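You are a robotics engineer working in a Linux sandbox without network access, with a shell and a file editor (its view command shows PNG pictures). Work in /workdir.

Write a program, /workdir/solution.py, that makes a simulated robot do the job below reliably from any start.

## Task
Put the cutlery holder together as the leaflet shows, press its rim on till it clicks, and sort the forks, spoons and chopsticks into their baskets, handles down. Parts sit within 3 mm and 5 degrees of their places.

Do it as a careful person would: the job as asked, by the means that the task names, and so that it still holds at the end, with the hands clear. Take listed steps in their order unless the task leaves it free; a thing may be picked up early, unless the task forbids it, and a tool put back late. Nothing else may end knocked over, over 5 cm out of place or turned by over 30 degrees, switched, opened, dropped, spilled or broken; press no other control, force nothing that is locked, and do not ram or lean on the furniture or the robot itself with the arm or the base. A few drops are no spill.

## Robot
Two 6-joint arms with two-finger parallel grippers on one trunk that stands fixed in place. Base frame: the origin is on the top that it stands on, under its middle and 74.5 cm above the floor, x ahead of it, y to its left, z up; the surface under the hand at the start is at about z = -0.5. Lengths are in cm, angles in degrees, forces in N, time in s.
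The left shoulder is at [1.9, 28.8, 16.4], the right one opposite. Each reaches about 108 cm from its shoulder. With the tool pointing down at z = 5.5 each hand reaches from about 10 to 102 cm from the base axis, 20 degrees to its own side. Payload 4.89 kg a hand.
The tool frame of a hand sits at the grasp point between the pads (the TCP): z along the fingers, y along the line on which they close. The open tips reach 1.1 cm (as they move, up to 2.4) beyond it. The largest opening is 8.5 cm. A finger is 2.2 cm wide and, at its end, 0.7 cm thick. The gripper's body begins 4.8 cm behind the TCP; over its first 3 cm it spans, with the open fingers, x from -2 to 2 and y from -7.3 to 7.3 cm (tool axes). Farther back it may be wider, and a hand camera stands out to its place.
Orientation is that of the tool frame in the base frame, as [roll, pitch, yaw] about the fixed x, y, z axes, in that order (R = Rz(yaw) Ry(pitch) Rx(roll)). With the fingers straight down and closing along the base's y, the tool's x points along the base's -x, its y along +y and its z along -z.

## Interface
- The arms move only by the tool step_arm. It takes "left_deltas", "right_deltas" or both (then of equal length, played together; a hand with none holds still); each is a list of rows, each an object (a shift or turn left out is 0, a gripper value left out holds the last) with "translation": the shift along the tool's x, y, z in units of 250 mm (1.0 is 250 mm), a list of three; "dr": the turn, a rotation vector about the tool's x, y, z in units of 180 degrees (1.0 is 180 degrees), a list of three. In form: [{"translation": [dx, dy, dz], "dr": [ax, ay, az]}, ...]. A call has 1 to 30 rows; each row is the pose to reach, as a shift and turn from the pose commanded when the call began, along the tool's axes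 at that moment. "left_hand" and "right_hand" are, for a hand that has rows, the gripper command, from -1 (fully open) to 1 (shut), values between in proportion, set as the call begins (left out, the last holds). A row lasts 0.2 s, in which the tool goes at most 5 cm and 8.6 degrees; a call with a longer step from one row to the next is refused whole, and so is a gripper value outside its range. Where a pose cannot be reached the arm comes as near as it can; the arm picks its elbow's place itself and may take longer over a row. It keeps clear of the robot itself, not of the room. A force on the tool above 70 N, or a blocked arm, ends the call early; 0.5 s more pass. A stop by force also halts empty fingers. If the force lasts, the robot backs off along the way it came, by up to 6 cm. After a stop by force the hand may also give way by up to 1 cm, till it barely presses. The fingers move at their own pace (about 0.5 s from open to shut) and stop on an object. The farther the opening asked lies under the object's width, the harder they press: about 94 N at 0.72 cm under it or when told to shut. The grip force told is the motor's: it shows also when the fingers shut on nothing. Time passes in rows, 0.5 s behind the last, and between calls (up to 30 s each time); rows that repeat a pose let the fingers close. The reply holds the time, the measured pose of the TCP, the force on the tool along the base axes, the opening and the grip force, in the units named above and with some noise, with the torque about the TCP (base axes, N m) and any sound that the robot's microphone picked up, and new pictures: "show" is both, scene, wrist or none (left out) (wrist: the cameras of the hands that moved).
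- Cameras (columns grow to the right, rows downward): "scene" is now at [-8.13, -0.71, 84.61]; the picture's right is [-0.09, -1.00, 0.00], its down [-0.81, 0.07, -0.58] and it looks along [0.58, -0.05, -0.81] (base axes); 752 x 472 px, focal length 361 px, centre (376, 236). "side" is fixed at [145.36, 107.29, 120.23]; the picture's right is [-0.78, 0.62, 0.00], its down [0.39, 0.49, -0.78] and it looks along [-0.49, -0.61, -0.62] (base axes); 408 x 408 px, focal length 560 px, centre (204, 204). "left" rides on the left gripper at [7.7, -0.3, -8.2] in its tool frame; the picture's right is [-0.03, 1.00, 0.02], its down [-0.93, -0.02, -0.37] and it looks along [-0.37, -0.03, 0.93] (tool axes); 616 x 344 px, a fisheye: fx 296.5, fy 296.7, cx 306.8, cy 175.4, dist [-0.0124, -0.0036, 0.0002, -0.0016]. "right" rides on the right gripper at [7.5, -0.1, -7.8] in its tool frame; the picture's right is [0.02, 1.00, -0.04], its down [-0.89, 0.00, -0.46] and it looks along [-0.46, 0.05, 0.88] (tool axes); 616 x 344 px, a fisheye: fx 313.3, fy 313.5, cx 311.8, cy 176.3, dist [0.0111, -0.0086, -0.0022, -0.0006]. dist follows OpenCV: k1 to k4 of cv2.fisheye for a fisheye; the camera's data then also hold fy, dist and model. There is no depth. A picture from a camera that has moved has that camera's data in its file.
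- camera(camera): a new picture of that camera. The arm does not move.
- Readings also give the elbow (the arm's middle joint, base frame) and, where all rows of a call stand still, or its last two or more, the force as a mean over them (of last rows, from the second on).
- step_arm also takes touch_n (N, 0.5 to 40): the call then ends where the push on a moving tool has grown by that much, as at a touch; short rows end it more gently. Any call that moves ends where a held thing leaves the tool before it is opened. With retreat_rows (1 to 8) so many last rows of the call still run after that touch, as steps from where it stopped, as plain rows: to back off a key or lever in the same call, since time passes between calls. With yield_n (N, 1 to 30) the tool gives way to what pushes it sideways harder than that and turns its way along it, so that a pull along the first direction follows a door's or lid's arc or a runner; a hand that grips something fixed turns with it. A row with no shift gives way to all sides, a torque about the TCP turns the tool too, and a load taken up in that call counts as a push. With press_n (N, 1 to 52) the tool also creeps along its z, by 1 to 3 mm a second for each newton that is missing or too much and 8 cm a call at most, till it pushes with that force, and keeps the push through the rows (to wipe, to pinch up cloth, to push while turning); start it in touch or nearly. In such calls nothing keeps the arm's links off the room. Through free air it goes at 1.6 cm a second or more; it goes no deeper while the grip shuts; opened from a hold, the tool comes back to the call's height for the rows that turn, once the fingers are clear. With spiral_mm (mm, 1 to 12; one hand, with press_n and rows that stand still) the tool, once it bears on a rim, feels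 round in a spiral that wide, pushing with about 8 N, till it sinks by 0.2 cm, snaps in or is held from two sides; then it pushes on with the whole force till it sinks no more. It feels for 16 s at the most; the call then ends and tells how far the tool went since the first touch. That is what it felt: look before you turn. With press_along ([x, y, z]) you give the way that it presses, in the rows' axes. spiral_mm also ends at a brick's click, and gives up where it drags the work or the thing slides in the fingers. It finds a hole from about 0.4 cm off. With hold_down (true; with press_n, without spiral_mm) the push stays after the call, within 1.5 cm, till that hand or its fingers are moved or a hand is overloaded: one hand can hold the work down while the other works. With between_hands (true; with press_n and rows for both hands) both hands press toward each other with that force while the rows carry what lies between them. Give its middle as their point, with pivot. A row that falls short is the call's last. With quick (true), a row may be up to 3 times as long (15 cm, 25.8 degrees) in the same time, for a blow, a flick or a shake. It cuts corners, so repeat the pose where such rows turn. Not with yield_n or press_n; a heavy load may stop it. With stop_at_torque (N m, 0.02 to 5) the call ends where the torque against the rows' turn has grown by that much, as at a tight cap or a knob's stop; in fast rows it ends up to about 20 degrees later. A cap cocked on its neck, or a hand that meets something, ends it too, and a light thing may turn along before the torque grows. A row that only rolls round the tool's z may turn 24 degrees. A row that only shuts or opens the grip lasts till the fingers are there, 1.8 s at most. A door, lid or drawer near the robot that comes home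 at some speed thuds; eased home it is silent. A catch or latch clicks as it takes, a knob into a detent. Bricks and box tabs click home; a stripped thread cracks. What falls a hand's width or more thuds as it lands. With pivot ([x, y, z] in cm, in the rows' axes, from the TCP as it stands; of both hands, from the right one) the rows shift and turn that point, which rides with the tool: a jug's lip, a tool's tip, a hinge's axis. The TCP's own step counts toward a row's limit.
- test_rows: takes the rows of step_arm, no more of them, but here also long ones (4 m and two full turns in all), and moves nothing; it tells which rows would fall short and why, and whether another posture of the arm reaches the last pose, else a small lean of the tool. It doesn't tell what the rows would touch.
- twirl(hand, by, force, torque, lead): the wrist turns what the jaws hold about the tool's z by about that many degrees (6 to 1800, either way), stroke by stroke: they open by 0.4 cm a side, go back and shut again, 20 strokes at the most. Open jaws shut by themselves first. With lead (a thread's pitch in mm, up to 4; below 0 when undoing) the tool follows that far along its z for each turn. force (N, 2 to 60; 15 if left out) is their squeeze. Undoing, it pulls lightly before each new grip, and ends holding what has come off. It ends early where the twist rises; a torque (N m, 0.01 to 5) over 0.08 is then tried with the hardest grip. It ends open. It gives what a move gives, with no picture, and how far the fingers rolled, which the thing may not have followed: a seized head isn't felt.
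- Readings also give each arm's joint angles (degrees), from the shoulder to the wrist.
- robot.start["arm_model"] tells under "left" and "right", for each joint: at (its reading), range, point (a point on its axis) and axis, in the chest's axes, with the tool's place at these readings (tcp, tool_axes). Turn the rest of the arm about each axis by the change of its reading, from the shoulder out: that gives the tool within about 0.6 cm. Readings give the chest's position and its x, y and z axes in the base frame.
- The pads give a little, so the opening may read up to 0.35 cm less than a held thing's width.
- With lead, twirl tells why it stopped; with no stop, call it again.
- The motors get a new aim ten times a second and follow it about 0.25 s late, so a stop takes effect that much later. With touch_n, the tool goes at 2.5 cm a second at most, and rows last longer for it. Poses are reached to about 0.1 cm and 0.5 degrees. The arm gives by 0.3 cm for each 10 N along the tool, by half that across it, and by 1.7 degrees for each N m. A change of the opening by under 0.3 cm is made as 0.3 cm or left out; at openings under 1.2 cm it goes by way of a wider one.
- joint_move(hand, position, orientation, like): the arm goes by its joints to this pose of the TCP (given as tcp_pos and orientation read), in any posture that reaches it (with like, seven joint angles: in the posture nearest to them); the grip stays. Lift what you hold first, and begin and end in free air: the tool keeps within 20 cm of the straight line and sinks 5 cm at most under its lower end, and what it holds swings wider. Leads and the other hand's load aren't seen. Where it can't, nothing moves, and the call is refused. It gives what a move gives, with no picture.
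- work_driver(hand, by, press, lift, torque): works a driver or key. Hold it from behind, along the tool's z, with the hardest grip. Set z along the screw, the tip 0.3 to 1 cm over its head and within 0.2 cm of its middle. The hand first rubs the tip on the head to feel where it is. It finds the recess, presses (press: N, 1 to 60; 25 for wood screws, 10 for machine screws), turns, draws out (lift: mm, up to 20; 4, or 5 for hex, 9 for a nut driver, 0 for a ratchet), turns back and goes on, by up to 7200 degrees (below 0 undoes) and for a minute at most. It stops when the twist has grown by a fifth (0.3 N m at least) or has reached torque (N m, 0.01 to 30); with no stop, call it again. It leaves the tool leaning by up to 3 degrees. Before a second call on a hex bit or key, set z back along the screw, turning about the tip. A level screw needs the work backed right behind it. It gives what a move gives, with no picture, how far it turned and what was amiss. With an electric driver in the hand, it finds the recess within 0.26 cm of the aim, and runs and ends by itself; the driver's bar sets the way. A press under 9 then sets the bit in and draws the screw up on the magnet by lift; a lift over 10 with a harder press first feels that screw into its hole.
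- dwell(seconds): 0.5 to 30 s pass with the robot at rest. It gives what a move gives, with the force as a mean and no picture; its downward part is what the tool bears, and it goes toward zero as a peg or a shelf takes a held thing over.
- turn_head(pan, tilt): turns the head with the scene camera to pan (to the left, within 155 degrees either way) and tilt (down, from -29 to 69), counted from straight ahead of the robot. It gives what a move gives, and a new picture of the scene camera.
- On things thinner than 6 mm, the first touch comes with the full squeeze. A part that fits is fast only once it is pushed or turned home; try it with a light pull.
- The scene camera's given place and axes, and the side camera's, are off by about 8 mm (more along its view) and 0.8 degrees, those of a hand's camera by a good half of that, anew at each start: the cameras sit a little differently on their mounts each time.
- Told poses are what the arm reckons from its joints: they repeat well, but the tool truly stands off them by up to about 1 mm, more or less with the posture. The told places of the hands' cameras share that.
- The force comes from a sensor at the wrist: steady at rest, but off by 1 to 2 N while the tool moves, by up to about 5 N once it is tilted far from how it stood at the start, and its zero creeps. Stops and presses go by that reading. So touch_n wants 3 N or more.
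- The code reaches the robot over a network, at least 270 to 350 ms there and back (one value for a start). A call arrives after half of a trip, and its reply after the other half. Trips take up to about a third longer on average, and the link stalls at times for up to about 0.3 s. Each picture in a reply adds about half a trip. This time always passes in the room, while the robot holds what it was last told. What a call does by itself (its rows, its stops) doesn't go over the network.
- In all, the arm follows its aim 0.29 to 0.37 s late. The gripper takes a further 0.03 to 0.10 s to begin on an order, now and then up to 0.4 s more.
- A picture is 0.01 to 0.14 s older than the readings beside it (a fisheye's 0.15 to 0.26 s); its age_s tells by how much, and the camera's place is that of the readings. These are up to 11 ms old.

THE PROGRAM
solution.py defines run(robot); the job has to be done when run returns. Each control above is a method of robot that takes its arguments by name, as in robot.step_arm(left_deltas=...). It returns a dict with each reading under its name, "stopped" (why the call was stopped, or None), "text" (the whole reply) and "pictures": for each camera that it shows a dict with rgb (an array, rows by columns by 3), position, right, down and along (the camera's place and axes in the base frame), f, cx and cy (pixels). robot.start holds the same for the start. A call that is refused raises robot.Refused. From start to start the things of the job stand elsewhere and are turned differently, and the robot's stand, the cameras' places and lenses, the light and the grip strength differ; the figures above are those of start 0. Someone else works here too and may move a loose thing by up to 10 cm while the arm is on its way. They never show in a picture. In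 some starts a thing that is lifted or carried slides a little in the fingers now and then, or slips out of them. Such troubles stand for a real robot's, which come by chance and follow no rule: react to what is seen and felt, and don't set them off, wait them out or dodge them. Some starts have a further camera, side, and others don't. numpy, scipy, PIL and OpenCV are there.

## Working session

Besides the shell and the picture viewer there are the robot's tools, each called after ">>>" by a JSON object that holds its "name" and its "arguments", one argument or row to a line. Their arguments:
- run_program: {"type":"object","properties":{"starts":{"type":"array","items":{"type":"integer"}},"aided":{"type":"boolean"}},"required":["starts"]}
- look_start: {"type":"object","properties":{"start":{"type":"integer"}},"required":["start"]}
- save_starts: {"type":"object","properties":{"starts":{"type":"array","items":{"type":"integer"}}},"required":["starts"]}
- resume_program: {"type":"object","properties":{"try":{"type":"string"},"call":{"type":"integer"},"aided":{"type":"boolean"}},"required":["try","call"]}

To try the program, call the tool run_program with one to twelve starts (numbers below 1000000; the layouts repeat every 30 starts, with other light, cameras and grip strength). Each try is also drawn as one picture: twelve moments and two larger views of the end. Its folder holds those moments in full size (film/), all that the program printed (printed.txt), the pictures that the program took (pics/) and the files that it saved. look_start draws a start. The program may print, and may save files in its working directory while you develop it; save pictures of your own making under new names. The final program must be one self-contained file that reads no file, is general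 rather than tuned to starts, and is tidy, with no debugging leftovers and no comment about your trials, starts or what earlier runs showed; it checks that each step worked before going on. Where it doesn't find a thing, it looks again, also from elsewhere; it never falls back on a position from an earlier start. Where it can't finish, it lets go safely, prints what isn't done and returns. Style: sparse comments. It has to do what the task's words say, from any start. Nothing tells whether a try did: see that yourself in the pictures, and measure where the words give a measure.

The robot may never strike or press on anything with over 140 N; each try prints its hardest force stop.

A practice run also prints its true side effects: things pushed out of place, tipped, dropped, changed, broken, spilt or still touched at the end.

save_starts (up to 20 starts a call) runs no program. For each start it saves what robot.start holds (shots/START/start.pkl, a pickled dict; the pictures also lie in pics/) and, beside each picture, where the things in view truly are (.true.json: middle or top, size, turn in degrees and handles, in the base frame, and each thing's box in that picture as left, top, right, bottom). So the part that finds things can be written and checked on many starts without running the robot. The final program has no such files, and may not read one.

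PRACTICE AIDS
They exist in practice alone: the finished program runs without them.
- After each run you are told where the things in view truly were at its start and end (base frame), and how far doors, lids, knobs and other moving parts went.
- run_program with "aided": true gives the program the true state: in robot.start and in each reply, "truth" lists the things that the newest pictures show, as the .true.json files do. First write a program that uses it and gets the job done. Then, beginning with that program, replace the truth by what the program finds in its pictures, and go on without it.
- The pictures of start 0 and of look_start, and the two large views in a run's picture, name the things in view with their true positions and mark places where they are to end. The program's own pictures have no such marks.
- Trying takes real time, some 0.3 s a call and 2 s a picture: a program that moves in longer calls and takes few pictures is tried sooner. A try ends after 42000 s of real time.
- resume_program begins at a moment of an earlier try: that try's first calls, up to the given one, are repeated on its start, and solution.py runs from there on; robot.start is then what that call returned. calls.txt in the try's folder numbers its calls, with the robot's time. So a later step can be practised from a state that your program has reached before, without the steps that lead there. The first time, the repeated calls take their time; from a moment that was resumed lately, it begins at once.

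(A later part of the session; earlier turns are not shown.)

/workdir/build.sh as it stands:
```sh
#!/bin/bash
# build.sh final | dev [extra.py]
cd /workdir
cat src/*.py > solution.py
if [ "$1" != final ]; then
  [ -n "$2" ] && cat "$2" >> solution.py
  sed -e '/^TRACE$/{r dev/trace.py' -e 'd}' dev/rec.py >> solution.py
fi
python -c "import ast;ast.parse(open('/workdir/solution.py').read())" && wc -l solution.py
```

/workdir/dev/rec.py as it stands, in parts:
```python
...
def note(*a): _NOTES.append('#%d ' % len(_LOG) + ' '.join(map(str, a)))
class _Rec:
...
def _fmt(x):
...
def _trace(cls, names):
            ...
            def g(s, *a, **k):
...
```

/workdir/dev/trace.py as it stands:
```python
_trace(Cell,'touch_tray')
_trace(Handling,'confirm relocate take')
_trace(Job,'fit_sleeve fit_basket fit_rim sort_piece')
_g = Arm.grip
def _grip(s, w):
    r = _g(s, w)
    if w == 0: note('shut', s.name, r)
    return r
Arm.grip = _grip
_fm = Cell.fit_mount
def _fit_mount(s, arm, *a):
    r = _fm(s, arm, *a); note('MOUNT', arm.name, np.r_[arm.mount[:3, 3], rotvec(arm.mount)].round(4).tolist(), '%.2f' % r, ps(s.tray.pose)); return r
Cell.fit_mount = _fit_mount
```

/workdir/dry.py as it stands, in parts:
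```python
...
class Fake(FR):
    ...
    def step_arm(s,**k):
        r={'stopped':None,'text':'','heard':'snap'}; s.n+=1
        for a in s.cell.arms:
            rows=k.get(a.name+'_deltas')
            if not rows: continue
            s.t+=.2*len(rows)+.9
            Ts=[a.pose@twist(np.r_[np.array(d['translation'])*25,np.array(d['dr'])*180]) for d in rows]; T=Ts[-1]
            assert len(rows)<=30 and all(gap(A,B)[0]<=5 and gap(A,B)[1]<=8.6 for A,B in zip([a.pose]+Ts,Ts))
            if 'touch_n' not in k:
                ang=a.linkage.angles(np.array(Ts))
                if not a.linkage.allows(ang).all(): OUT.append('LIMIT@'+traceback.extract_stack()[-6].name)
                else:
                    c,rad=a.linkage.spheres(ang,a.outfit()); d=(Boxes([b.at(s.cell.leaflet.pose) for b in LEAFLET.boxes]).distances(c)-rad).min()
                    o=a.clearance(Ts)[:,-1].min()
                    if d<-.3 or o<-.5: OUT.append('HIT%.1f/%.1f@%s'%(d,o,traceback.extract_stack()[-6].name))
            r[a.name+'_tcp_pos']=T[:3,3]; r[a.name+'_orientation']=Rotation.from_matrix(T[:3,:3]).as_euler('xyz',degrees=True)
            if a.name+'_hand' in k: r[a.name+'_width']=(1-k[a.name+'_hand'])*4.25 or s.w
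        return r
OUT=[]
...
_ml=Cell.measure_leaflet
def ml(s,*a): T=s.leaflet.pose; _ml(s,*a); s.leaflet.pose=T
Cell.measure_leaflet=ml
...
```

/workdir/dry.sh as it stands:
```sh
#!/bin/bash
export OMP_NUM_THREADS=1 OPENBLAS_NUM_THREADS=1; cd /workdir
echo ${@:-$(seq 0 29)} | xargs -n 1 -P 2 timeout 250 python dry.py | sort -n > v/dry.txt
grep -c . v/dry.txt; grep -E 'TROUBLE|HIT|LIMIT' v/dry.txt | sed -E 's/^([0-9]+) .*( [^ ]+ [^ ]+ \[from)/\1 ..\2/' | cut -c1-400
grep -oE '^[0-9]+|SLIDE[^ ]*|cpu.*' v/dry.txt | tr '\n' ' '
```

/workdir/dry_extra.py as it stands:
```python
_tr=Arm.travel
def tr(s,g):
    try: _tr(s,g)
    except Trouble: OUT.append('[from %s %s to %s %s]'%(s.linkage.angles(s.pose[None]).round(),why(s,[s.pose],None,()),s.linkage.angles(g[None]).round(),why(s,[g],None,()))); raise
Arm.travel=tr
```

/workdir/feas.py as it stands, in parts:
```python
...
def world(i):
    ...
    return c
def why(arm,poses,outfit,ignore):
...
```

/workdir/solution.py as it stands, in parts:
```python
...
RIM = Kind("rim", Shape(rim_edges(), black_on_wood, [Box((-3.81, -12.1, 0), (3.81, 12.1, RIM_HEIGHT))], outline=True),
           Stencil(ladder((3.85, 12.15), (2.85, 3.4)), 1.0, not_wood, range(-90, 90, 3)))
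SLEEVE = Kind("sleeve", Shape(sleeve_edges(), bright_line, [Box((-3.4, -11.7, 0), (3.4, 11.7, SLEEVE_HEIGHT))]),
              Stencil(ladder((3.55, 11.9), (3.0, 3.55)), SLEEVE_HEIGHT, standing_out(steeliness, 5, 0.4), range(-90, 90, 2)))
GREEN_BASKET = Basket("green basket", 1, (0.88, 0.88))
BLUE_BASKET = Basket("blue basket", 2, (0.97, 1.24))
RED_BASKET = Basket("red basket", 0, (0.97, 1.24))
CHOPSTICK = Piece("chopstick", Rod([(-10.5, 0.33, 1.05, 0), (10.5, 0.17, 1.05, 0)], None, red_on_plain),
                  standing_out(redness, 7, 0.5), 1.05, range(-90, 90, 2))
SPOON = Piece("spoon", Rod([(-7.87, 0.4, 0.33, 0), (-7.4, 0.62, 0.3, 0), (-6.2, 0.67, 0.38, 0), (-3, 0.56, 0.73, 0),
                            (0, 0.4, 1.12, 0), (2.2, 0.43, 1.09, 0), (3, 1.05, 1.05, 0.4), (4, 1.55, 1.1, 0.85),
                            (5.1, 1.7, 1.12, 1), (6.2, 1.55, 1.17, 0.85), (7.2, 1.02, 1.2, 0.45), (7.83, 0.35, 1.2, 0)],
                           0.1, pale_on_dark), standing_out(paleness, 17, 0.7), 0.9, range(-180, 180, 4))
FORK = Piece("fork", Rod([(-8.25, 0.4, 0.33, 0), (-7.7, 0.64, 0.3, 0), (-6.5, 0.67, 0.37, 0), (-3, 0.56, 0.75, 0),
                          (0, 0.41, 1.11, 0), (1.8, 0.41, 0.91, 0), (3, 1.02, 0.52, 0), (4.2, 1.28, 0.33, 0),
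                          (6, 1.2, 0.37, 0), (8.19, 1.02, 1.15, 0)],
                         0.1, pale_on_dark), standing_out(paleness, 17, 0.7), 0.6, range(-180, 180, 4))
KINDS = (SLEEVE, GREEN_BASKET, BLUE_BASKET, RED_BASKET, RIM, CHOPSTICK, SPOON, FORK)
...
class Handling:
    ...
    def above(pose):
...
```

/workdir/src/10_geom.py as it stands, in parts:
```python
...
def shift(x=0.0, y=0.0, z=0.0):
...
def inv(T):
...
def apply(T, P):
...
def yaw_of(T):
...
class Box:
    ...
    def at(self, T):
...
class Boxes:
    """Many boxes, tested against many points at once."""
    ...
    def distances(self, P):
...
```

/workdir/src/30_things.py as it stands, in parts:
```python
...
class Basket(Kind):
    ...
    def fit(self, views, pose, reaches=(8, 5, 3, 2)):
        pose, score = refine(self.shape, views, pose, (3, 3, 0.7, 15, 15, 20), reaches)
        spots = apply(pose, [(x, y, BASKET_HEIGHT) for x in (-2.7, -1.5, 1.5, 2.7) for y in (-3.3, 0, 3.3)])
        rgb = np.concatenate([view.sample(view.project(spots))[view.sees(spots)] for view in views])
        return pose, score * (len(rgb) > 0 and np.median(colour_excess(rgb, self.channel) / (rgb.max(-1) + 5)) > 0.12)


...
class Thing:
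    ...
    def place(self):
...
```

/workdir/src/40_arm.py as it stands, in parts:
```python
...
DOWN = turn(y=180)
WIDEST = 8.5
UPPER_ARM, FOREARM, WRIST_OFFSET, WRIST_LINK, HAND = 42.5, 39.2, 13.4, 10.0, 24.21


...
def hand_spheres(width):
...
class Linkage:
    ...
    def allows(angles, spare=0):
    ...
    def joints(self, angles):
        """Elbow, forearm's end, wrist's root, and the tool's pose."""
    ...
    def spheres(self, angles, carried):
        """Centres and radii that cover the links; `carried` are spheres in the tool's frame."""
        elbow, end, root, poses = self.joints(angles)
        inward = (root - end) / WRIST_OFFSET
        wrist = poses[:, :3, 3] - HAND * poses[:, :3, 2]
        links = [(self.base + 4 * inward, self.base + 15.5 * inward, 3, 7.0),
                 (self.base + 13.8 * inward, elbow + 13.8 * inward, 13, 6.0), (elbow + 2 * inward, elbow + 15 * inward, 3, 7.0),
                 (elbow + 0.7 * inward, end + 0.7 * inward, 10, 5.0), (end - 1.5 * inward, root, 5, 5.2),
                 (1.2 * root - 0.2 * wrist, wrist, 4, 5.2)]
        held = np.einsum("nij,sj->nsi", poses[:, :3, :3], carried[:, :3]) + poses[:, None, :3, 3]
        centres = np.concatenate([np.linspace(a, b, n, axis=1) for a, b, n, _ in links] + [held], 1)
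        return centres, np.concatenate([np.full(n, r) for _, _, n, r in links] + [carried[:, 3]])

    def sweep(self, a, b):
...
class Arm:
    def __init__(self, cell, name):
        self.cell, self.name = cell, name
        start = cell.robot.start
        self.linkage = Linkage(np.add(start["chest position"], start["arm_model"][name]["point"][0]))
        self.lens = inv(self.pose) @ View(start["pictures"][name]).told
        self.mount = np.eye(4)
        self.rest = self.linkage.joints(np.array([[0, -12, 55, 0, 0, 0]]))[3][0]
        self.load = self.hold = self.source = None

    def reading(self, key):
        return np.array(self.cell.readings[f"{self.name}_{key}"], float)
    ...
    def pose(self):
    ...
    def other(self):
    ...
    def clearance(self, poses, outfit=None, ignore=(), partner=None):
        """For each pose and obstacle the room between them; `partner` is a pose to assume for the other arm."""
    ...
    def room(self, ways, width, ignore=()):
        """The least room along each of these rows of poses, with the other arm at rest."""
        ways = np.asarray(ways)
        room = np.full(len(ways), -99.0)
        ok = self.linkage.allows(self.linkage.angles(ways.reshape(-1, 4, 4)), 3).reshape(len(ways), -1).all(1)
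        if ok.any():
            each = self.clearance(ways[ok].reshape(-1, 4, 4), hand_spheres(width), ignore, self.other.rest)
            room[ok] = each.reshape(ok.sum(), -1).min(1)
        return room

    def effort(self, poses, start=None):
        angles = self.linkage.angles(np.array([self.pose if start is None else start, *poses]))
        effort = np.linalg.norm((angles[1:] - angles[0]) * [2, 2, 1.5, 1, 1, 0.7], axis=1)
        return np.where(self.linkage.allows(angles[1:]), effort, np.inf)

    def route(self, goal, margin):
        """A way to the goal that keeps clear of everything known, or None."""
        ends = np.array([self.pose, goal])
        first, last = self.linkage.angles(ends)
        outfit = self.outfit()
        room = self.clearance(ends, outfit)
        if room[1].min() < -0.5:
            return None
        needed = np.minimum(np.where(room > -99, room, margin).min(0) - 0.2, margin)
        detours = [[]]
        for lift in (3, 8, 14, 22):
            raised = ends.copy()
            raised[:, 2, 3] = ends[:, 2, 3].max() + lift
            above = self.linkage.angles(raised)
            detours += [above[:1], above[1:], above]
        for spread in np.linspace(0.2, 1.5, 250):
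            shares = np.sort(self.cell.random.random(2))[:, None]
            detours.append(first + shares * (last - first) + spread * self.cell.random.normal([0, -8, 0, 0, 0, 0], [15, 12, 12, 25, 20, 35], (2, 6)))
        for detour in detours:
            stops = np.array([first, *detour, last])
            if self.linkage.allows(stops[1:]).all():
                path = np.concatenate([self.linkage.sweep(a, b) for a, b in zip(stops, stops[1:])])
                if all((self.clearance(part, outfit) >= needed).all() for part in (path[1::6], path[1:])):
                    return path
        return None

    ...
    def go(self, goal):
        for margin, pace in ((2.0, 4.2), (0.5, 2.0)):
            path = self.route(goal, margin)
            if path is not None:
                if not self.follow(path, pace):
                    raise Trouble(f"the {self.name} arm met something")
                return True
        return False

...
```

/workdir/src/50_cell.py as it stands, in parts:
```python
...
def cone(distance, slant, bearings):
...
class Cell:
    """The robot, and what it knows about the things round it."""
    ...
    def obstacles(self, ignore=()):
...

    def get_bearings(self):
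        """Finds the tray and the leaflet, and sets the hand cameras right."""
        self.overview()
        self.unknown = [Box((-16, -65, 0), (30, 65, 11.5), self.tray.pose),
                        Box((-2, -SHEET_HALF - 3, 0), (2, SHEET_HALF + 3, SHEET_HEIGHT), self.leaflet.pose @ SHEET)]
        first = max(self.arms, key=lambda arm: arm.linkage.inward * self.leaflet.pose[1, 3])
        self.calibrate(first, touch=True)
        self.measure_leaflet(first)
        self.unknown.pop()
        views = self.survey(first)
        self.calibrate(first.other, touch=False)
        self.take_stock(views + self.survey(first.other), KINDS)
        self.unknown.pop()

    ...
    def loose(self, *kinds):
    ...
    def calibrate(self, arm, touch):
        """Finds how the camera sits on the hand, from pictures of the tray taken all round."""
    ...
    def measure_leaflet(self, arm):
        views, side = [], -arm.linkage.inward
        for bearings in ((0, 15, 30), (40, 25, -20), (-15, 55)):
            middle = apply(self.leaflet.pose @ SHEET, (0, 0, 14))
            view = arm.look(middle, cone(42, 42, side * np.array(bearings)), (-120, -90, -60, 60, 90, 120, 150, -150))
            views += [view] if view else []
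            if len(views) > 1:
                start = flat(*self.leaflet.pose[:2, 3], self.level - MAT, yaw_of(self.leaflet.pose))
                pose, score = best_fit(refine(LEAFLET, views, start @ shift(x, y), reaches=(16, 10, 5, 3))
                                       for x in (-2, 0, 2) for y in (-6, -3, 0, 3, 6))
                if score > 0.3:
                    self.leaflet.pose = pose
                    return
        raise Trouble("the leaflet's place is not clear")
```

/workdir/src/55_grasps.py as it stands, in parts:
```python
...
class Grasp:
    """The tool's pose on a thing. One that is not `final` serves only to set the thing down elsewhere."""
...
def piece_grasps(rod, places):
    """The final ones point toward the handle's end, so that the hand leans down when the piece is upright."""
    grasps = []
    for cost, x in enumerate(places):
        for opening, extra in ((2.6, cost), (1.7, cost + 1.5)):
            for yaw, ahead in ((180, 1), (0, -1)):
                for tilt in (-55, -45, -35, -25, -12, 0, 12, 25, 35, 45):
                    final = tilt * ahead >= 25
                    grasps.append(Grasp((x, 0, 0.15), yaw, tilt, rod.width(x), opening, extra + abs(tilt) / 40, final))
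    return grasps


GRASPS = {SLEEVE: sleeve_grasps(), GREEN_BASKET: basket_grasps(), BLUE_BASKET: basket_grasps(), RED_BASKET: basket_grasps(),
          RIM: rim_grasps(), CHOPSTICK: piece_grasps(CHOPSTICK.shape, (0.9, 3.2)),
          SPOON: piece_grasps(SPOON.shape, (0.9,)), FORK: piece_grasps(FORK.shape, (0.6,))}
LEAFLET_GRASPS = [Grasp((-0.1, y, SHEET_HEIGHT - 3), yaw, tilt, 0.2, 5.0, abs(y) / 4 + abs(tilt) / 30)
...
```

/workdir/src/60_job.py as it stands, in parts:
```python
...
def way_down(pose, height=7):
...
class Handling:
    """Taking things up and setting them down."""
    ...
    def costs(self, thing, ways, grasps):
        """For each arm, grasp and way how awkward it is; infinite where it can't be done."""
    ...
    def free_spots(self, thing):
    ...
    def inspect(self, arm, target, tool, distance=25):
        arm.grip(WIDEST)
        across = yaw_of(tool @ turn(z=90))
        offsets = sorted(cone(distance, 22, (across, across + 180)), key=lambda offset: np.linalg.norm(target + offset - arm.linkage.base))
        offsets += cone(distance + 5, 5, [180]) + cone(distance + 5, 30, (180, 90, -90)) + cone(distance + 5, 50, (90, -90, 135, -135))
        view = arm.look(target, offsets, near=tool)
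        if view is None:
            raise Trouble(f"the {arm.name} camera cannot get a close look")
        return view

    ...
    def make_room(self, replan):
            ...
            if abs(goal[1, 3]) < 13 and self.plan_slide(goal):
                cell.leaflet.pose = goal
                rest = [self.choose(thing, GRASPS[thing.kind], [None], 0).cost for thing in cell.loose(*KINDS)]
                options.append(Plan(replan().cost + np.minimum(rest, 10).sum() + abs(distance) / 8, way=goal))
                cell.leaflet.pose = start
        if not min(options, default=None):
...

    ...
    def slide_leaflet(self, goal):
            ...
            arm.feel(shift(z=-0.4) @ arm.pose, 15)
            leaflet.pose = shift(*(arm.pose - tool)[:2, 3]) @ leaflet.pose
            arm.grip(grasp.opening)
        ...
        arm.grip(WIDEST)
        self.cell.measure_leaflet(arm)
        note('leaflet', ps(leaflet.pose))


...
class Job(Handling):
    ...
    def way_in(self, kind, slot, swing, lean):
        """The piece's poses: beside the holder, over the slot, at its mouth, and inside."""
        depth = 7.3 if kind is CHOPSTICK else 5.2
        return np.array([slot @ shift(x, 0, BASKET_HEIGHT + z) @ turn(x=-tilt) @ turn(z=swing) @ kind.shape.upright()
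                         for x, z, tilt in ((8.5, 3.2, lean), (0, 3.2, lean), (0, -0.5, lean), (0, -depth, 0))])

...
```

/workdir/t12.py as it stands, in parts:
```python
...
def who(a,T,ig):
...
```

```bash
cd /workdir && python - <<'E'
p='/workdir/src/40_arm.py'; s=open(p).read()
s=s.replace('''        ok = self.linkage.allows(self.linkage.angles(ways.reshape(-1, 4, 4)), 3).reshape(len(ways), -1).all(1)
''','''        angles = self.linkage.angles(ways.reshape(-1, 4, 4))
        ok = self.linkage.allows(angles, 3) & (-self.linkage.inward * angles[:, 0] < self.outward_limit())
        ok = ok.reshape(len(ways), -1).all(1)
''')
s=s.replace('''    def effort(self''','''    def outward_limit(self):
        """How far the arm can swing outward with its upper arm between the leaflet and the camera's post."""
        key = self.cell.leaflet.pose.tobytes(), len(self.cell.unknown)
        if key not in self.limits:
            headings = np.arange(-12, 90, 3)
            angles = np.array([(-self.linkage.inward * heading, lean, 85 - lean, 0, 0, 0) for lean in TUCKS for heading in headings])
            room = self.clearance(self.linkage.joints(angles)[3], hand_spheres(0), partner=self.other.rest).min(1)
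            self.limits[key] = headings[np.cumprod(room.reshape(len(TUCKS), -1)[:, 1:] > 0.3, axis=1).sum(1).max()] + 1
        return self.limits[key]

    def effort(self''')
s=s.replace("        self.load = self.hold = self.source = None\n","        self.load = self.hold = self.source = None\n        self.limits = {}\n")
s=s.replace("WIDEST = 8.5\n","WIDEST = 8.5\nTUCKS = (0, -8, -16, -24, -32)\n")
s=s.replace('''            detours += [above[:1], above[1:], above]
''','''            detours += [above[:1], above[1:], above]
        for lean in TUCKS:
            for forearm in (105, 85):
                tucked = np.array([first, last])
                tucked[:, 1:3] = lean, forearm - lean
                detours += [tucked, [detours[6][0], *tucked, detours[6][1]]]
''')
s=s.replace("((2.0, 4.2), (0.5, 2.0))","((2.0, 4.2), (0.2, 2.0))")
s=s.replace("np.linspace(0.2, 1.5, 250)","np.linspace(0.2, 1.5, 120)")
open(p,'w').write(s)
p='/workdir/src/60_job.py'; s=open(p).read()
s=s.replace("cone(distance + 5, 5, [180]) + cone(distance + 5, 30, (180, 90, -90)) + cone(distance + 5, 50, (90, -90, 135, -135))",
"[offset for slant in (10, 30, 45, 60) for far in (30, 22) for offset in cone(far, slant, range(180, -180, -45))]")
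open(p,'w').write(s)
p='/workdir/dry.py'; s=open(p).read()
s=s.replace("if d<-.3 or","if (d<-.3 and a.width!=.2) or")
open(p,'w').write(s)
E
./dry.sh 4 9 10 11 15 17 19 29
```

```text
8
9 slL0 grL0 [from [[-45.  46.  40. -18. -23.  65.]] other 1.7 to [[-61.  43.  56.   0.  -0.  15.]] other -7.2] TROUBLE the left arm has no free way ['fit_part', '<lambda>', '<lambda>', 'place_part', 'fetch', 'take', 'take', 'tr', 'travel'] | 41s cpu 1
15 slL0 grL0 blR0 reR0 riL0 chR35 chR45 chL0>chR45 chL0>chR-55 spR45 spL45 HIT-0.3/35.1@place_piece HIT-0.3/35.6@<lambda>HIT-0.3/32.2@reach spR-55 spL0>spR-55 foL-45 foR-55>foL-55 foR-55 SLIDE-6 foL-55 SLIDE+6 | 1042s cpu 13
19 .. grR0 blR0 [from [[  49.   51.   33.   -5.   19. -155.]] other 3.2 to [[ 63.  45.  52.   0.   0. -38.]] other -7.9] TROUBLE the right arm has no free way ['fit_part', '<lambda>', '<lambda>', 'place_part', 'fetch', 'take', 'take', 'tr', 'travel'] | 79s cpu 1
29 slL0 grL0 blL0 SLIDE+11 reR0 riR0 chR25 chR25 chR25 TROUBLE there is no room to work ['<lambda>', '<lambda>', 'place_piece', 'fetch', 'make_room'] | 393s cpu 12
4 SLIDE+6 SLIDE-6 cpu 9 9 cpu 1 10 SLIDE-6 SLIDE+6 cpu 14 11 cpu 12 15 SLIDE-6 SLIDE+6 cpu 13 17 SLIDE+11 SLIDE-11 cpu 12 19 cpu 1 29 SLIDE+11 cpu 12 
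```

```bash
cd /workdir && cat > t9.py <<'E'
exec(open('t12.py').read().split('for i in')[0])
for i in range(30):
    c=world(i); s=''
    for a in c.arms:
        r=a.clearance([a.pose,a.rest]).min(1); lim=a.outward_limit()
        if r.min()<1 or lim<40: s+=' %s %s %s %s lim %d %s'%(a.name,a.linkage.angles(a.pose[None])[0,:3].round(),r.round(1),who(a,a.rest[None],['mat']),lim,a.route(a.rest,.2) is not None)
    if s: print(i,s)
c=world(29); print([(t.place.round(),round(yaw_of(t.pose))) for t in c.loose(CHOPSTICK)])
E
timeout 200 python t9.py
```

```text
1  right [ 9.  9. 80.] [5.3 5.1] shoulder/stand lim 31 True
2  right [ 4. -5. 96.] [5.1 4. ] shoulder/stand lim 13 True
3  left [ -2. -22. 115.] [0.6 0.2] shoulder/stand lim -2 True
4  right [  1. -23. 118.] [3.1 2.9] shoulder/sheet lim 13 True
5  right [ 6.  6. 98.] [6.6 5.1] shoulder/stand lim 34 True
6  left [-6. 18. 80.] [-0.1  0.4] shoulder/stand lim 1 True
7  left [  5. -14. 102.] [0.7 2.1] shoulder/stand lim 7 True
8  left [  3.  -5. 107.] [3.2 4. ] shoulder/stand lim 13 True
9  right [ 15. -25. 113.] [ 1.8 -1.7] shoulder/stand lim -8 False
10  left [-13.  14.  86.] [3.9 4.7] shoulder/stand lim 25 True
11  left [-10.   1. 102.] [5.9 5.2] shoulder/sheet lim 31 True
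13  left [ 14.  -9. 112.] [5.2 8.1] shoulder/stand lim 37 True
14  left [  8. -16. 112.] [-0.6  1.2] shoulder/stand lim 4 True
15  left [-15.   5.  86.] [4.5 3.6] shoulder/sheet lim 16 True
16  right [ -2. -10. 112.] [1.7 2. ] shoulder/stand lim 10 True
17  right [ -1. -25. 110.] [2.5 2.7] shoulder/sheet lim 13 True
18  left [-11.   1.  92.] [8.1 8.1] shoulder/stand lim 37 True
19  left [ -5. -36. 118.] [-1.1 -2.4] shoulder/stand lim -11 False
20  left [ -0.  -8. 110.] [0.7 1.1] upper/sheet lim 7 True
21  left [-5. -5. 98.] [4.3 3.2] shoulder/stand lim 16 True
27  left [-12. -12. 111.] [3.6 1.1] upper/sheet lim 4 True
29  right [  5. -35. 114.] [1.9 0.8] shoulder/stand lim 1 True
[(array([ 42., -41.,   0.]), -99), (array([ 38., -41.,   0.]), 83), (array([47., 21.,  0.]), -86), (array([43., 22.,  0.]), 85)]
```

```bash
cd /workdir && python - <<'E'
p='/workdir/src/40_arm.py'; s=open(p).read()
a=s.index('    def outward_limit('); b=s.index('    def effort(')
s=s[:a]+'''    def size_up(self):
        """Finds how far the arm can swing outward between the leaflet and the camera's post, and where it rests."""
        headings = np.arange(-21, 90, 3)
        angles = np.array([(-self.linkage.inward * heading, lean, 45, 0, 0, 0) for lean in TUCKS for heading in headings])
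        centres, radii = self.linkage.spheres(angles, hand_spheres(0))
        room = (Boxes(self.cell.obstacles()).distances(centres) - radii).min((0, 2)).reshape(len(TUCKS), -1)
        self.outward_limit = headings[np.cumprod(room[:, 1:] > 0.3, axis=1).sum(1).max()] + 1
        comfort = room.clip(max=1.5) - abs(headings) / 20 - abs(np.add(TUCKS, 16))[:, None] / 40
        self.rest = self.linkage.joints(angles)[3][comfort.argmax()]

'''+s[b:]
s=s.replace("self.outward_limit())","self.outward_limit)").replace("        self.limits = {}\n","")
s=s.replace("        self.rest = self.linkage.joints(np.array([[0, -12, 55, 0, 0, 0]]))[3][0]\n","        self.rest, self.outward_limit = self.pose, 0\n")
open(p,'w').write(s)
p='/workdir/src/50_cell.py'; s=open(p).read()
s=s.replace('''    def get_bearings(''','''    def set_leaflet(self, pose):
        self.leaflet.pose = pose
        for arm in self.arms:
            arm.size_up()

    def get_bearings(''')
s=s.replace('''        self.calibrate(first, touch=True)
        self.measure_leaflet(first)
        self.unknown.pop()
''','''        self.set_leaflet(self.leaflet.pose)
        self.calibrate(first, touch=True)
        pose = self.measure_leaflet(first)
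        self.unknown.pop()
        self.set_leaflet(pose)
''')
s=s.replace('''                    self.leaflet.pose = pose
                    return
''','''                    return pose
''')
open(p,'w').write(s)
p='/workdir/src/60_job.py'; s=open(p).read()
s=s.replace("cell.leaflet.pose = goal","cell.set_leaflet(goal)").replace("                cell.leaflet.pose = start","                cell.set_leaflet(start)")
s=s.replace("leaflet.pose = shift(*(arm.pose - tool)[:2, 3]) @ leaflet.pose","self.cell.set_leaflet(shift(*(arm.pose - tool)[:2, 3]) @ leaflet.pose)")
s=s.replace("        self.cell.measure_leaflet(arm)","        self.cell.set_leaflet(self.cell.measure_leaflet(arm))")
open(p,'w').write(s)
p='/workdir/dry.py'; s=open(p).read()
s=s.replace("def ml(s,*a): T=s.leaflet.pose; _ml(s,*a); s.leaflet.pose=T","def ml(s,*a): _ml(s,*a); return s.leaflet.pose")
open(p,'w').write(s)
p='/workdir/feas.py'; s=open(p).read()
s=s.replace("    return c\n","    c.set_leaflet(leaf); return c\n")
open(p,'w').write(s)
E
cat >> dry_extra.py <<'E'
_mr=Handling.make_room
def mr(s,f):
    try: _mr(s,f)
    except Trouble:
        k=min((t.kind for t in s.cell.loose(*KINDS)),key=KINDS.index)
        for t in s.cell.loose(k): OUT.append('{%s %s take %s spots %d}'%(t.name,t.place.round(),np.isfinite(s.costs(t,[way_down(t.pose)],GRASPS[k])).sum((1,2)),len(s.free_spots(t))))
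        raise
Handling.make_room=mr
E
./dry.sh 9 19 29 3
```

```text
4
19 slR0 HIT-1.1/29.0@park grR0 blR0 reL0 riL0 chR35 chR35 chR25 chR0>chR45 spR45 spR-55 spR12>spR45 SLIDE-11 spL25 foL-25 foL25 foR0>foL25 foR12>foL25 SLIDE+11 | 979s cpu 11
29 slL0 grL0 blL0 SLIDE+11 reR0 riR0 chR25 chR25 chR25 {chopstick [47. 21.  0.] take [0 0] spots 22} TROUBLE there is no room to work ['<lambda>', '<lambda>', 'place_piece', 'fetch', 'mr', 'make_room'] | 396s cpu 11
3 SLIDE-11 SLIDE+11 cpu 15 9 SLIDE+11 SLIDE-11 cpu 11 19 SLIDE-11 SLIDE+11 cpu 11 29 SLIDE+11 cpu 11 
```

```bash
cd /workdir && cat > t9.py <<'E'
from feas import *
c=world(29); t=c.loose(CHOPSTICK)[2]; print([(x.name,apply(inv(t.pose),apply(x.pose,x.shape.spine[[0,-1]]))[:,:2].round(1).tolist()) for x in c.loose(SPOON,FORK) if x.place[1]>0])
c.things=[x for x in c.things if x.kind not in (SLEEVE,RIM,GREEN_BASKET,RED_BASKET,BLUE_BASKET)]
print([why(c.arms[0],way_down(t.pose)@g.pose,hand_spheres(g.opening),[t,'mat']) for g in GRASPS[CHOPSTICK][5::20]])
# min clearance of fingers to neighbours over all layouts
for i in range(30):
    c=world(i); s=''
    for t in c.loose(CHOPSTICK,SPOON,FORK):
        B=Boxes([b.at(x.pose) for x in c.loose(*KINDS[KINDS.index(t.kind):]) if x is not t for b in x.shape.boxes]); H=hand_spheres(1.7)
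        r=[(B.distances(apply(t.pose@Grasp((x,0,.15),0,0,.5,1.7).pose,H[:,:3]))-H[:,3]).min() for x in (.9,3.2,-2,-4)]
        if r[0]<.3: s+=' %s %s'%(t.name,np.round(r,1))
    if s: print(i,s)
E
timeout 200 python t9.py
```

```text
[('fork', [[9.0, 1.4], [11.0, 17.8]]), ('fork', [[-18.1, 16.9], [-5.0, 7.0]]), ('spoon', [[12.7, 4.5], [16.5, 19.7]]), ('spoon', [[2.2, 17.4], [1.9, 1.7]])]
['spoon -0.4', 'spoon -0.3', 'spoon -0.4', 'spoon -0.3']
3  chopstick [0.2 0.7 1.5 1. ]
6  chopstick [0.2 0.4 1.2 1. ]
12  chopstick [0.2 1.3 1.3 1.6]
18  chopstick [ 0.3 -0.   0.7  0.9]
29  chopstick [-0.3 -0.3  0.7  0.5]
```

```bash
cd /workdir && python - <<'E'
p='/workdir/src/55_grasps.py'; s=open(p).read()
s=s.replace("final = tilt * ahead >= 25","final = tilt * ahead >= 25 and x - rod.spine[0, 0] > 8.5")
s=s.replace("(0.9, 3.2))","(0.9, -1.8, 3.5))").replace("SPOON.shape, (0.9,))","SPOON.shape, (0.9, -3.5))").replace("FORK.shape, (0.6,))","FORK.shape, (0.6, -3.5))")
open(p,'w').write(s)
p='/workdir/src/60_job.py'; s=open(p).read()
s=s.replace("        depth = 7.3 if kind is CHOPSTICK else 5.2\n","").replace("(0, -depth, 0)","(0, -5.2, 0)")
open(p,'w').write(s)
p='/workdir/dev/trace.py'; s=open(p).read()
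s=s.replace("'confirm relocate take'","'confirm set_down slide_leaflet'").replace("_trace(Job,'fit_sleeve fit_basket fit_rim sort_piece')\n","")
s+='''_tk = Handling.take
def _take(s, p):
    note('PLAN', p.thing.name, p.arm.name, 'tilt %.0f' % -np.degrees(np.arcsin(p.grasp.pose[2, 0])), 'open', p.grasp.opening, 'cost %.1f' % p.cost)
    _tk(s, p); note('take (%s,%s,Grasp) ->' % (p.arm.name, _fmt(p.thing)))
Handling.take = _take
_ts = Cell.take_stock
def _stock(s, *a, **k):
    _ts(s, *a, **k); note('STOCK', ' '.join('%s(%.0f,%.0f,%.1f)' % (t.name[:2], *t.place[:2], t.place[2] - s.level) for t in s.loose(*KINDS)))
Cell.take_stock = _stock
'''
open(p,'w').write(s)
E
./build.sh dev
```

```text
1568 solution.py
```

>>> {"name": "run_program", "arguments": {
  "starts": [31,63,66,79]
}}

```text
start 31: the program ran to its end; ended at 602 s after 253 calls; force stops 0; side effects: none; picture: runs/017_start31/film.png
truly, at the start (base frame, cm): steel sleeve middle [59.6, -2.8, 4.6], turned -87.0 degrees; green chopstick basket middle [32.3, -36.6, 5.6], turned -70.0 degrees; red chopstick middle [45.5, -34.5, 1.4], turned -91.0 degrees; red chopstick middle [41.4, -35.1, 1.4], turned -86.0 degrees; red chopstick middle [42.3, 27.8, 1.4], turned 92.0 degrees; red chopstick middle [38.9, 27.7, 1.4], turned 91.0 degrees; blue spoon basket middle [53.4, 41.7, 5.6], turned 123.0 degrees; cream spoon middle [58.9, -37.4, 0.9], turned 11.0 degrees; cream spoon middle [57.5, -24.9, 0.9], turned 169.0 degrees; cream spoon middle [53.2, 15.1, 0.9], turned 13.0 degrees; cream spoon middle [55.8, 27.8, 0.9], turned 168.0 degrees; red fork basket middle [34.5, -46.7, 5.6], turned -163.0 degrees; cream fork middle [57.1, -44.9, 1.0], turned -22.0 degrees; cream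 fork middle [56.9, -30.7, 1.0], turned -6.0 degrees; cream fork middle [52.8, 22.7, 1.0], turned 177.0 degrees; cream fork middle [51.6, 33.4, 1.0], turned 19.0 degrees
truly, at the end (base frame, cm): steel sleeve middle [44.4, -3.7, 5.2], turned -87.0 degrees; green chopstick basket middle [44.8, -11.3, 6.2], turned 93.0 degrees; red chopstick middle [45.5, -34.5, 1.4], turned -91.0 degrees; red chopstick middle [41.4, -35.1, 1.4], turned -86.0 degrees; red chopstick middle [42.3, 27.8, 1.4], turned 92.0 degrees; red chopstick middle [38.9, 27.7, 1.4], turned 91.0 degrees; blue spoon basket middle [44.3, -3.7, 6.2], turned 93.0 degrees; cream spoon middle [58.9, -37.4, 0.9], turned 11.0 degrees; cream spoon middle [57.5, -24.9, 0.9], turned 169.0 degrees; cream spoon middle [53.2, 15.1, 0.9], turned 13.0 degrees; cream spoon middle [55.8, 27.8, 0.9], turned 168.0 degrees; red fork basket middle [43.9, 4.0, 6.2], turned 93.0 degrees; cream fork middle [57.1, -44.9, 1.0], turned -22.0 degrees; cream fork middle [56.9, -30.7, 1.0], turned -6.0 degrees; cream fork middle [52.8, 22.7, 1.0], turned 177.0 degrees; cream fork middle [51.6, 33.4, 1.0], turned 19.0 degrees
retry: it did not end in its place
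retry: no rim was found
retry: there is no room to work
retry: no rim was found
retry: there is no room to work
<run_path>.Trouble: there is no room to work
real 614 s, cpu 64 s

start 63: the program ran to its end; ended at 429 s after 190 calls; force stops 0; side effects: none; picture: runs/017_start63/film.png
truly, at the start (base frame, cm): steel sleeve middle [60.2, 18.5, 4.9], turned -85.0 degrees; green chopstick basket middle [46.8, 57.3, 5.9], turned 105.0 degrees; red chopstick middle [49.4, -15.5, 1.7], turned 92.0 degrees; red chopstick middle [46.0, -16.7, 1.7], turned -82.0 degrees; red chopstick middle [42.7, 46.5, 1.7], turned 105.0 degrees; red chopstick middle [38.4, 45.6, 1.7], turned 103.0 degrees; blue spoon basket middle [39.4, -13.7, 5.9], turned 126.0 degrees; cream spoon middle [60.5, -18.0, 1.2], turned -5.0 degrees; cream spoon middle [61.5, -7.8, 1.2], turned 168.0 degrees; cream spoon middle [54.1, 33.4, 1.2], turned 1.0 degrees; cream spoon middle [52.1, 47.3, 1.2], turned -6.0 degrees; red fork basket middle [37.5, -35.7, 5.1], turned -65.0 degrees; cream fork middle [64.8, -23.1, 1.2], turned -13.0 degrees; cream fork middle [62.5, -12.7, 1.2], turned -3.0 degrees; cream fork middle [55.1, 42.4, 1.2], turned 5.0 degrees; cream fork middle [55.6, 58.6, 1.0], turned 81.0 degrees
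truly, at the end (base frame, cm): steel sleeve middle [46.7, 15.5, 5.5], turned -83.0 degrees; green chopstick basket middle [47.7, 7.9, 6.5], turned -83.0 degrees; red chopstick middle [49.4, -15.5, 1.7], turned 92.0 degrees; red chopstick middle [46.0, -16.7, 1.7], turned -82.0 degrees; red chopstick middle [42.7, 46.5, 1.7], turned 105.0 degrees; red chopstick middle [38.4, 45.6, 1.7], turned 103.0 degrees; blue spoon basket middle [46.7, 15.5, 6.5], turned 97.0 degrees; cream spoon middle [60.5, -18.0, 1.2], turned -5.0 degrees; cream spoon middle [61.5, -7.8, 1.2], turned 168.0 degrees; cream spoon middle [54.1, 33.4, 1.2], turned 1.0 degrees; cream spoon middle [52.1, 47.3, 1.2], turned -6.0 degrees; red fork basket middle [45.9, 23.1, 6.5], turned 97.0 degrees; cream fork middle [64.8, -23.1, 1.2], turned -13.0 degrees; cream fork middle [62.5, -12.7, 1.2], turned -3.0 degrees; cream fork middle [55.1, 42.4, 1.2], turned 5.0 degrees; cream fork middle [55.6, 58.6, 1.0], turned 81.0 degrees
<run_path>.Trouble: the left hand met something
real 421 s, cpu 27 s

start 66: the program ran to its end; ended at 402 s after 161 calls; force stops 0; side effects: none; picture: runs/017_start66/film.png
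truly, at the start (base frame, cm): steel sleeve middle [58.4, -9.1, 4.5], turned 88.0 degrees; green chopstick basket middle [34.1, 35.5, 5.5], turned -48.0 degrees; red chopstick middle [39.3, -29.8, 1.4], turned 82.0 degrees; red chopstick middle [35.6, -29.0, 1.4], turned 85.0 degrees; red chopstick middle [45.7, 33.5, 1.4], turned 77.0 degrees; red chopstick middle [42.2, 32.9, 1.4], turned -95.0 degrees; blue spoon basket middle [30.5, -24.6, 5.5], turned 91.0 degrees; cream spoon middle [51.4, -35.7, 0.9], turned 2.0 degrees; cream spoon middle [53.5, -23.3, 0.9], turned -8.0 degrees; cream spoon middle [57.4, 20.8, 0.9], turned -15.0 degrees; cream spoon middle [55.4, 29.4, 0.9], turned -8.0 degrees; red fork basket middle [29.3, -35.4, 5.5], turned -89.0 degrees; cream fork middle [47.9, -41.1, 0.9], turned -8.0 degrees; cream fork middle [49.6, -29.4, 0.9], turned -5.0 degrees; cream fork middle [57.0, 24.7, 0.9], turned -5.0 degrees; cream fork middle [59.4, 41.3, 0.9], turned 179.0 degrees
truly, at the end (base frame, cm): steel sleeve middle [42.7, 1.0, 5.1], turned 85.0 degrees; green chopstick basket middle [34.1, 35.6, 5.5], turned -48.0 degrees; red chopstick middle [39.3, -29.7, 1.4], turned 82.0 degrees; red chopstick middle [35.6, -28.9, 1.4], turned 85.0 degrees; red chopstick middle [45.7, 33.6, 1.4], turned 77.0 degrees; red chopstick middle [42.2, 33.0, 1.4], turned -95.0 degrees; blue spoon basket middle [30.5, -24.6, 5.5], turned 91.0 degrees; cream spoon middle [51.4, -35.7, 0.9], turned 2.0 degrees; cream spoon middle [53.4, -23.2, 0.9], turned -8.0 degrees; cream spoon middle [57.4, 20.8, 0.9], turned -15.0 degrees; cream spoon middle [55.4, 29.5, 0.9], turned -8.0 degrees; red fork basket middle [29.3, -35.3, 5.5], turned -89.0 degrees;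 cream fork middle [47.9, -41.0, 0.9], turned -8.0 degrees; cream fork middle [49.6, -29.3, 0.9], turned -5.0 degrees; cream fork middle [57.0, 24.8, 0.9], turned -5.0 degrees; cream fork middle [59.4, 41.4, 0.9], turned 179.0 degrees
retry: it did not end in its place
retry: no sleeve was found
retry: no sleeve was found
retry: no sleeve was found
retry: no sleeve was found
<run_path>.Trouble: no sleeve was found
real 439 s, cpu 80 s

start 79: the program ran to its end; ended at 450 s after 191 calls; force stops 0; side effects: none; picture: runs/017_start79/film.png
truly, at the start (base frame, cm): steel sleeve middle [58.6, 12.4, 4.7], turned 88.0 degrees; green chopstick basket middle [29.1, -16.9, 5.7], turned -94.0 degrees; red chopstick middle [41.6, -20.5, 1.6], turned 85.0 degrees; red chopstick middle [37.1, -20.1, 1.3], turned -107.0 degrees; red chopstick middle [39.7, 42.8, 1.6], turned -84.0 degrees; red chopstick middle [36.2, 42.1, 1.6], turned -89.0 degrees; blue spoon basket middle [30.2, 34.6, 5.7], turned -79.0 degrees; cream spoon middle [51.9, -24.0, 1.1], turned 1.0 degrees; cream spoon middle [53.2, -11.7, 1.1], turned -173.0 degrees; cream spoon middle [53.4, 30.5, 1.1], turned -1.0 degrees; cream spoon middle [52.4, 42.6, 1.1], turned -161.0 degrees; red fork basket middle [24.9, -34.1, 5.4], turned 103.0 degrees; cream fork middle [52.8, -31.2, 1.1], turned 23.0 degrees; cream fork middle [52.4, -19.1, 1.1], turned 5.0 degrees; cream fork middle [53.0, 35.9, 1.1], turned 15.0 degrees; cream fork middle [49.5, 54.3, 1.1], turned 154.0 degrees
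truly, at the end (base frame, cm): steel sleeve middle [41.4, 11.1, 5.3], turned 93.0 degrees; green chopstick basket middle [41.7, 3.4, 6.3], turned -87.0 degrees; red chopstick middle [41.6, -20.5, 1.6], turned 85.0 degrees; red chopstick middle [37.1, -20.1, 1.3], turned -107.0 degrees; red chopstick middle [39.7, 42.8, 1.6], turned -84.0 degrees; red chopstick middle [36.2, 42.1, 1.6], turned -89.0 degrees; blue spoon basket middle [41.3, 11.0, 6.3], turned -87.0 degrees; cream spoon middle [51.9, -24.0, 1.1], turned 1.0 degrees; cream spoon middle [53.2, -11.7, 1.1], turned -173.0 degrees; cream spoon middle [53.4, 30.5, 1.1], turned -1.0 degrees; cream spoon middle [52.4, 42.6, 1.1], turned -161.0 degrees; red fork basket middle [40.9, 18.7, 6.3], turned 93.0 degrees; cream fork middle [52.8, -31.2, 1.1], turned 23.0 degrees; cream fork middle [52.4, -19.1, 1.1], turned 5.0 degrees; cream fork middle [53.0, 35.9, 1.1], turned 15.0 degrees; cream fork middle [49.5, 54.3, 1.1], turned 154.0 degrees
retry: it did not end in its place
retry: there is no room to work
<run_path>.Trouble: the right hand met something
real 467 s, cpu 34 s
```

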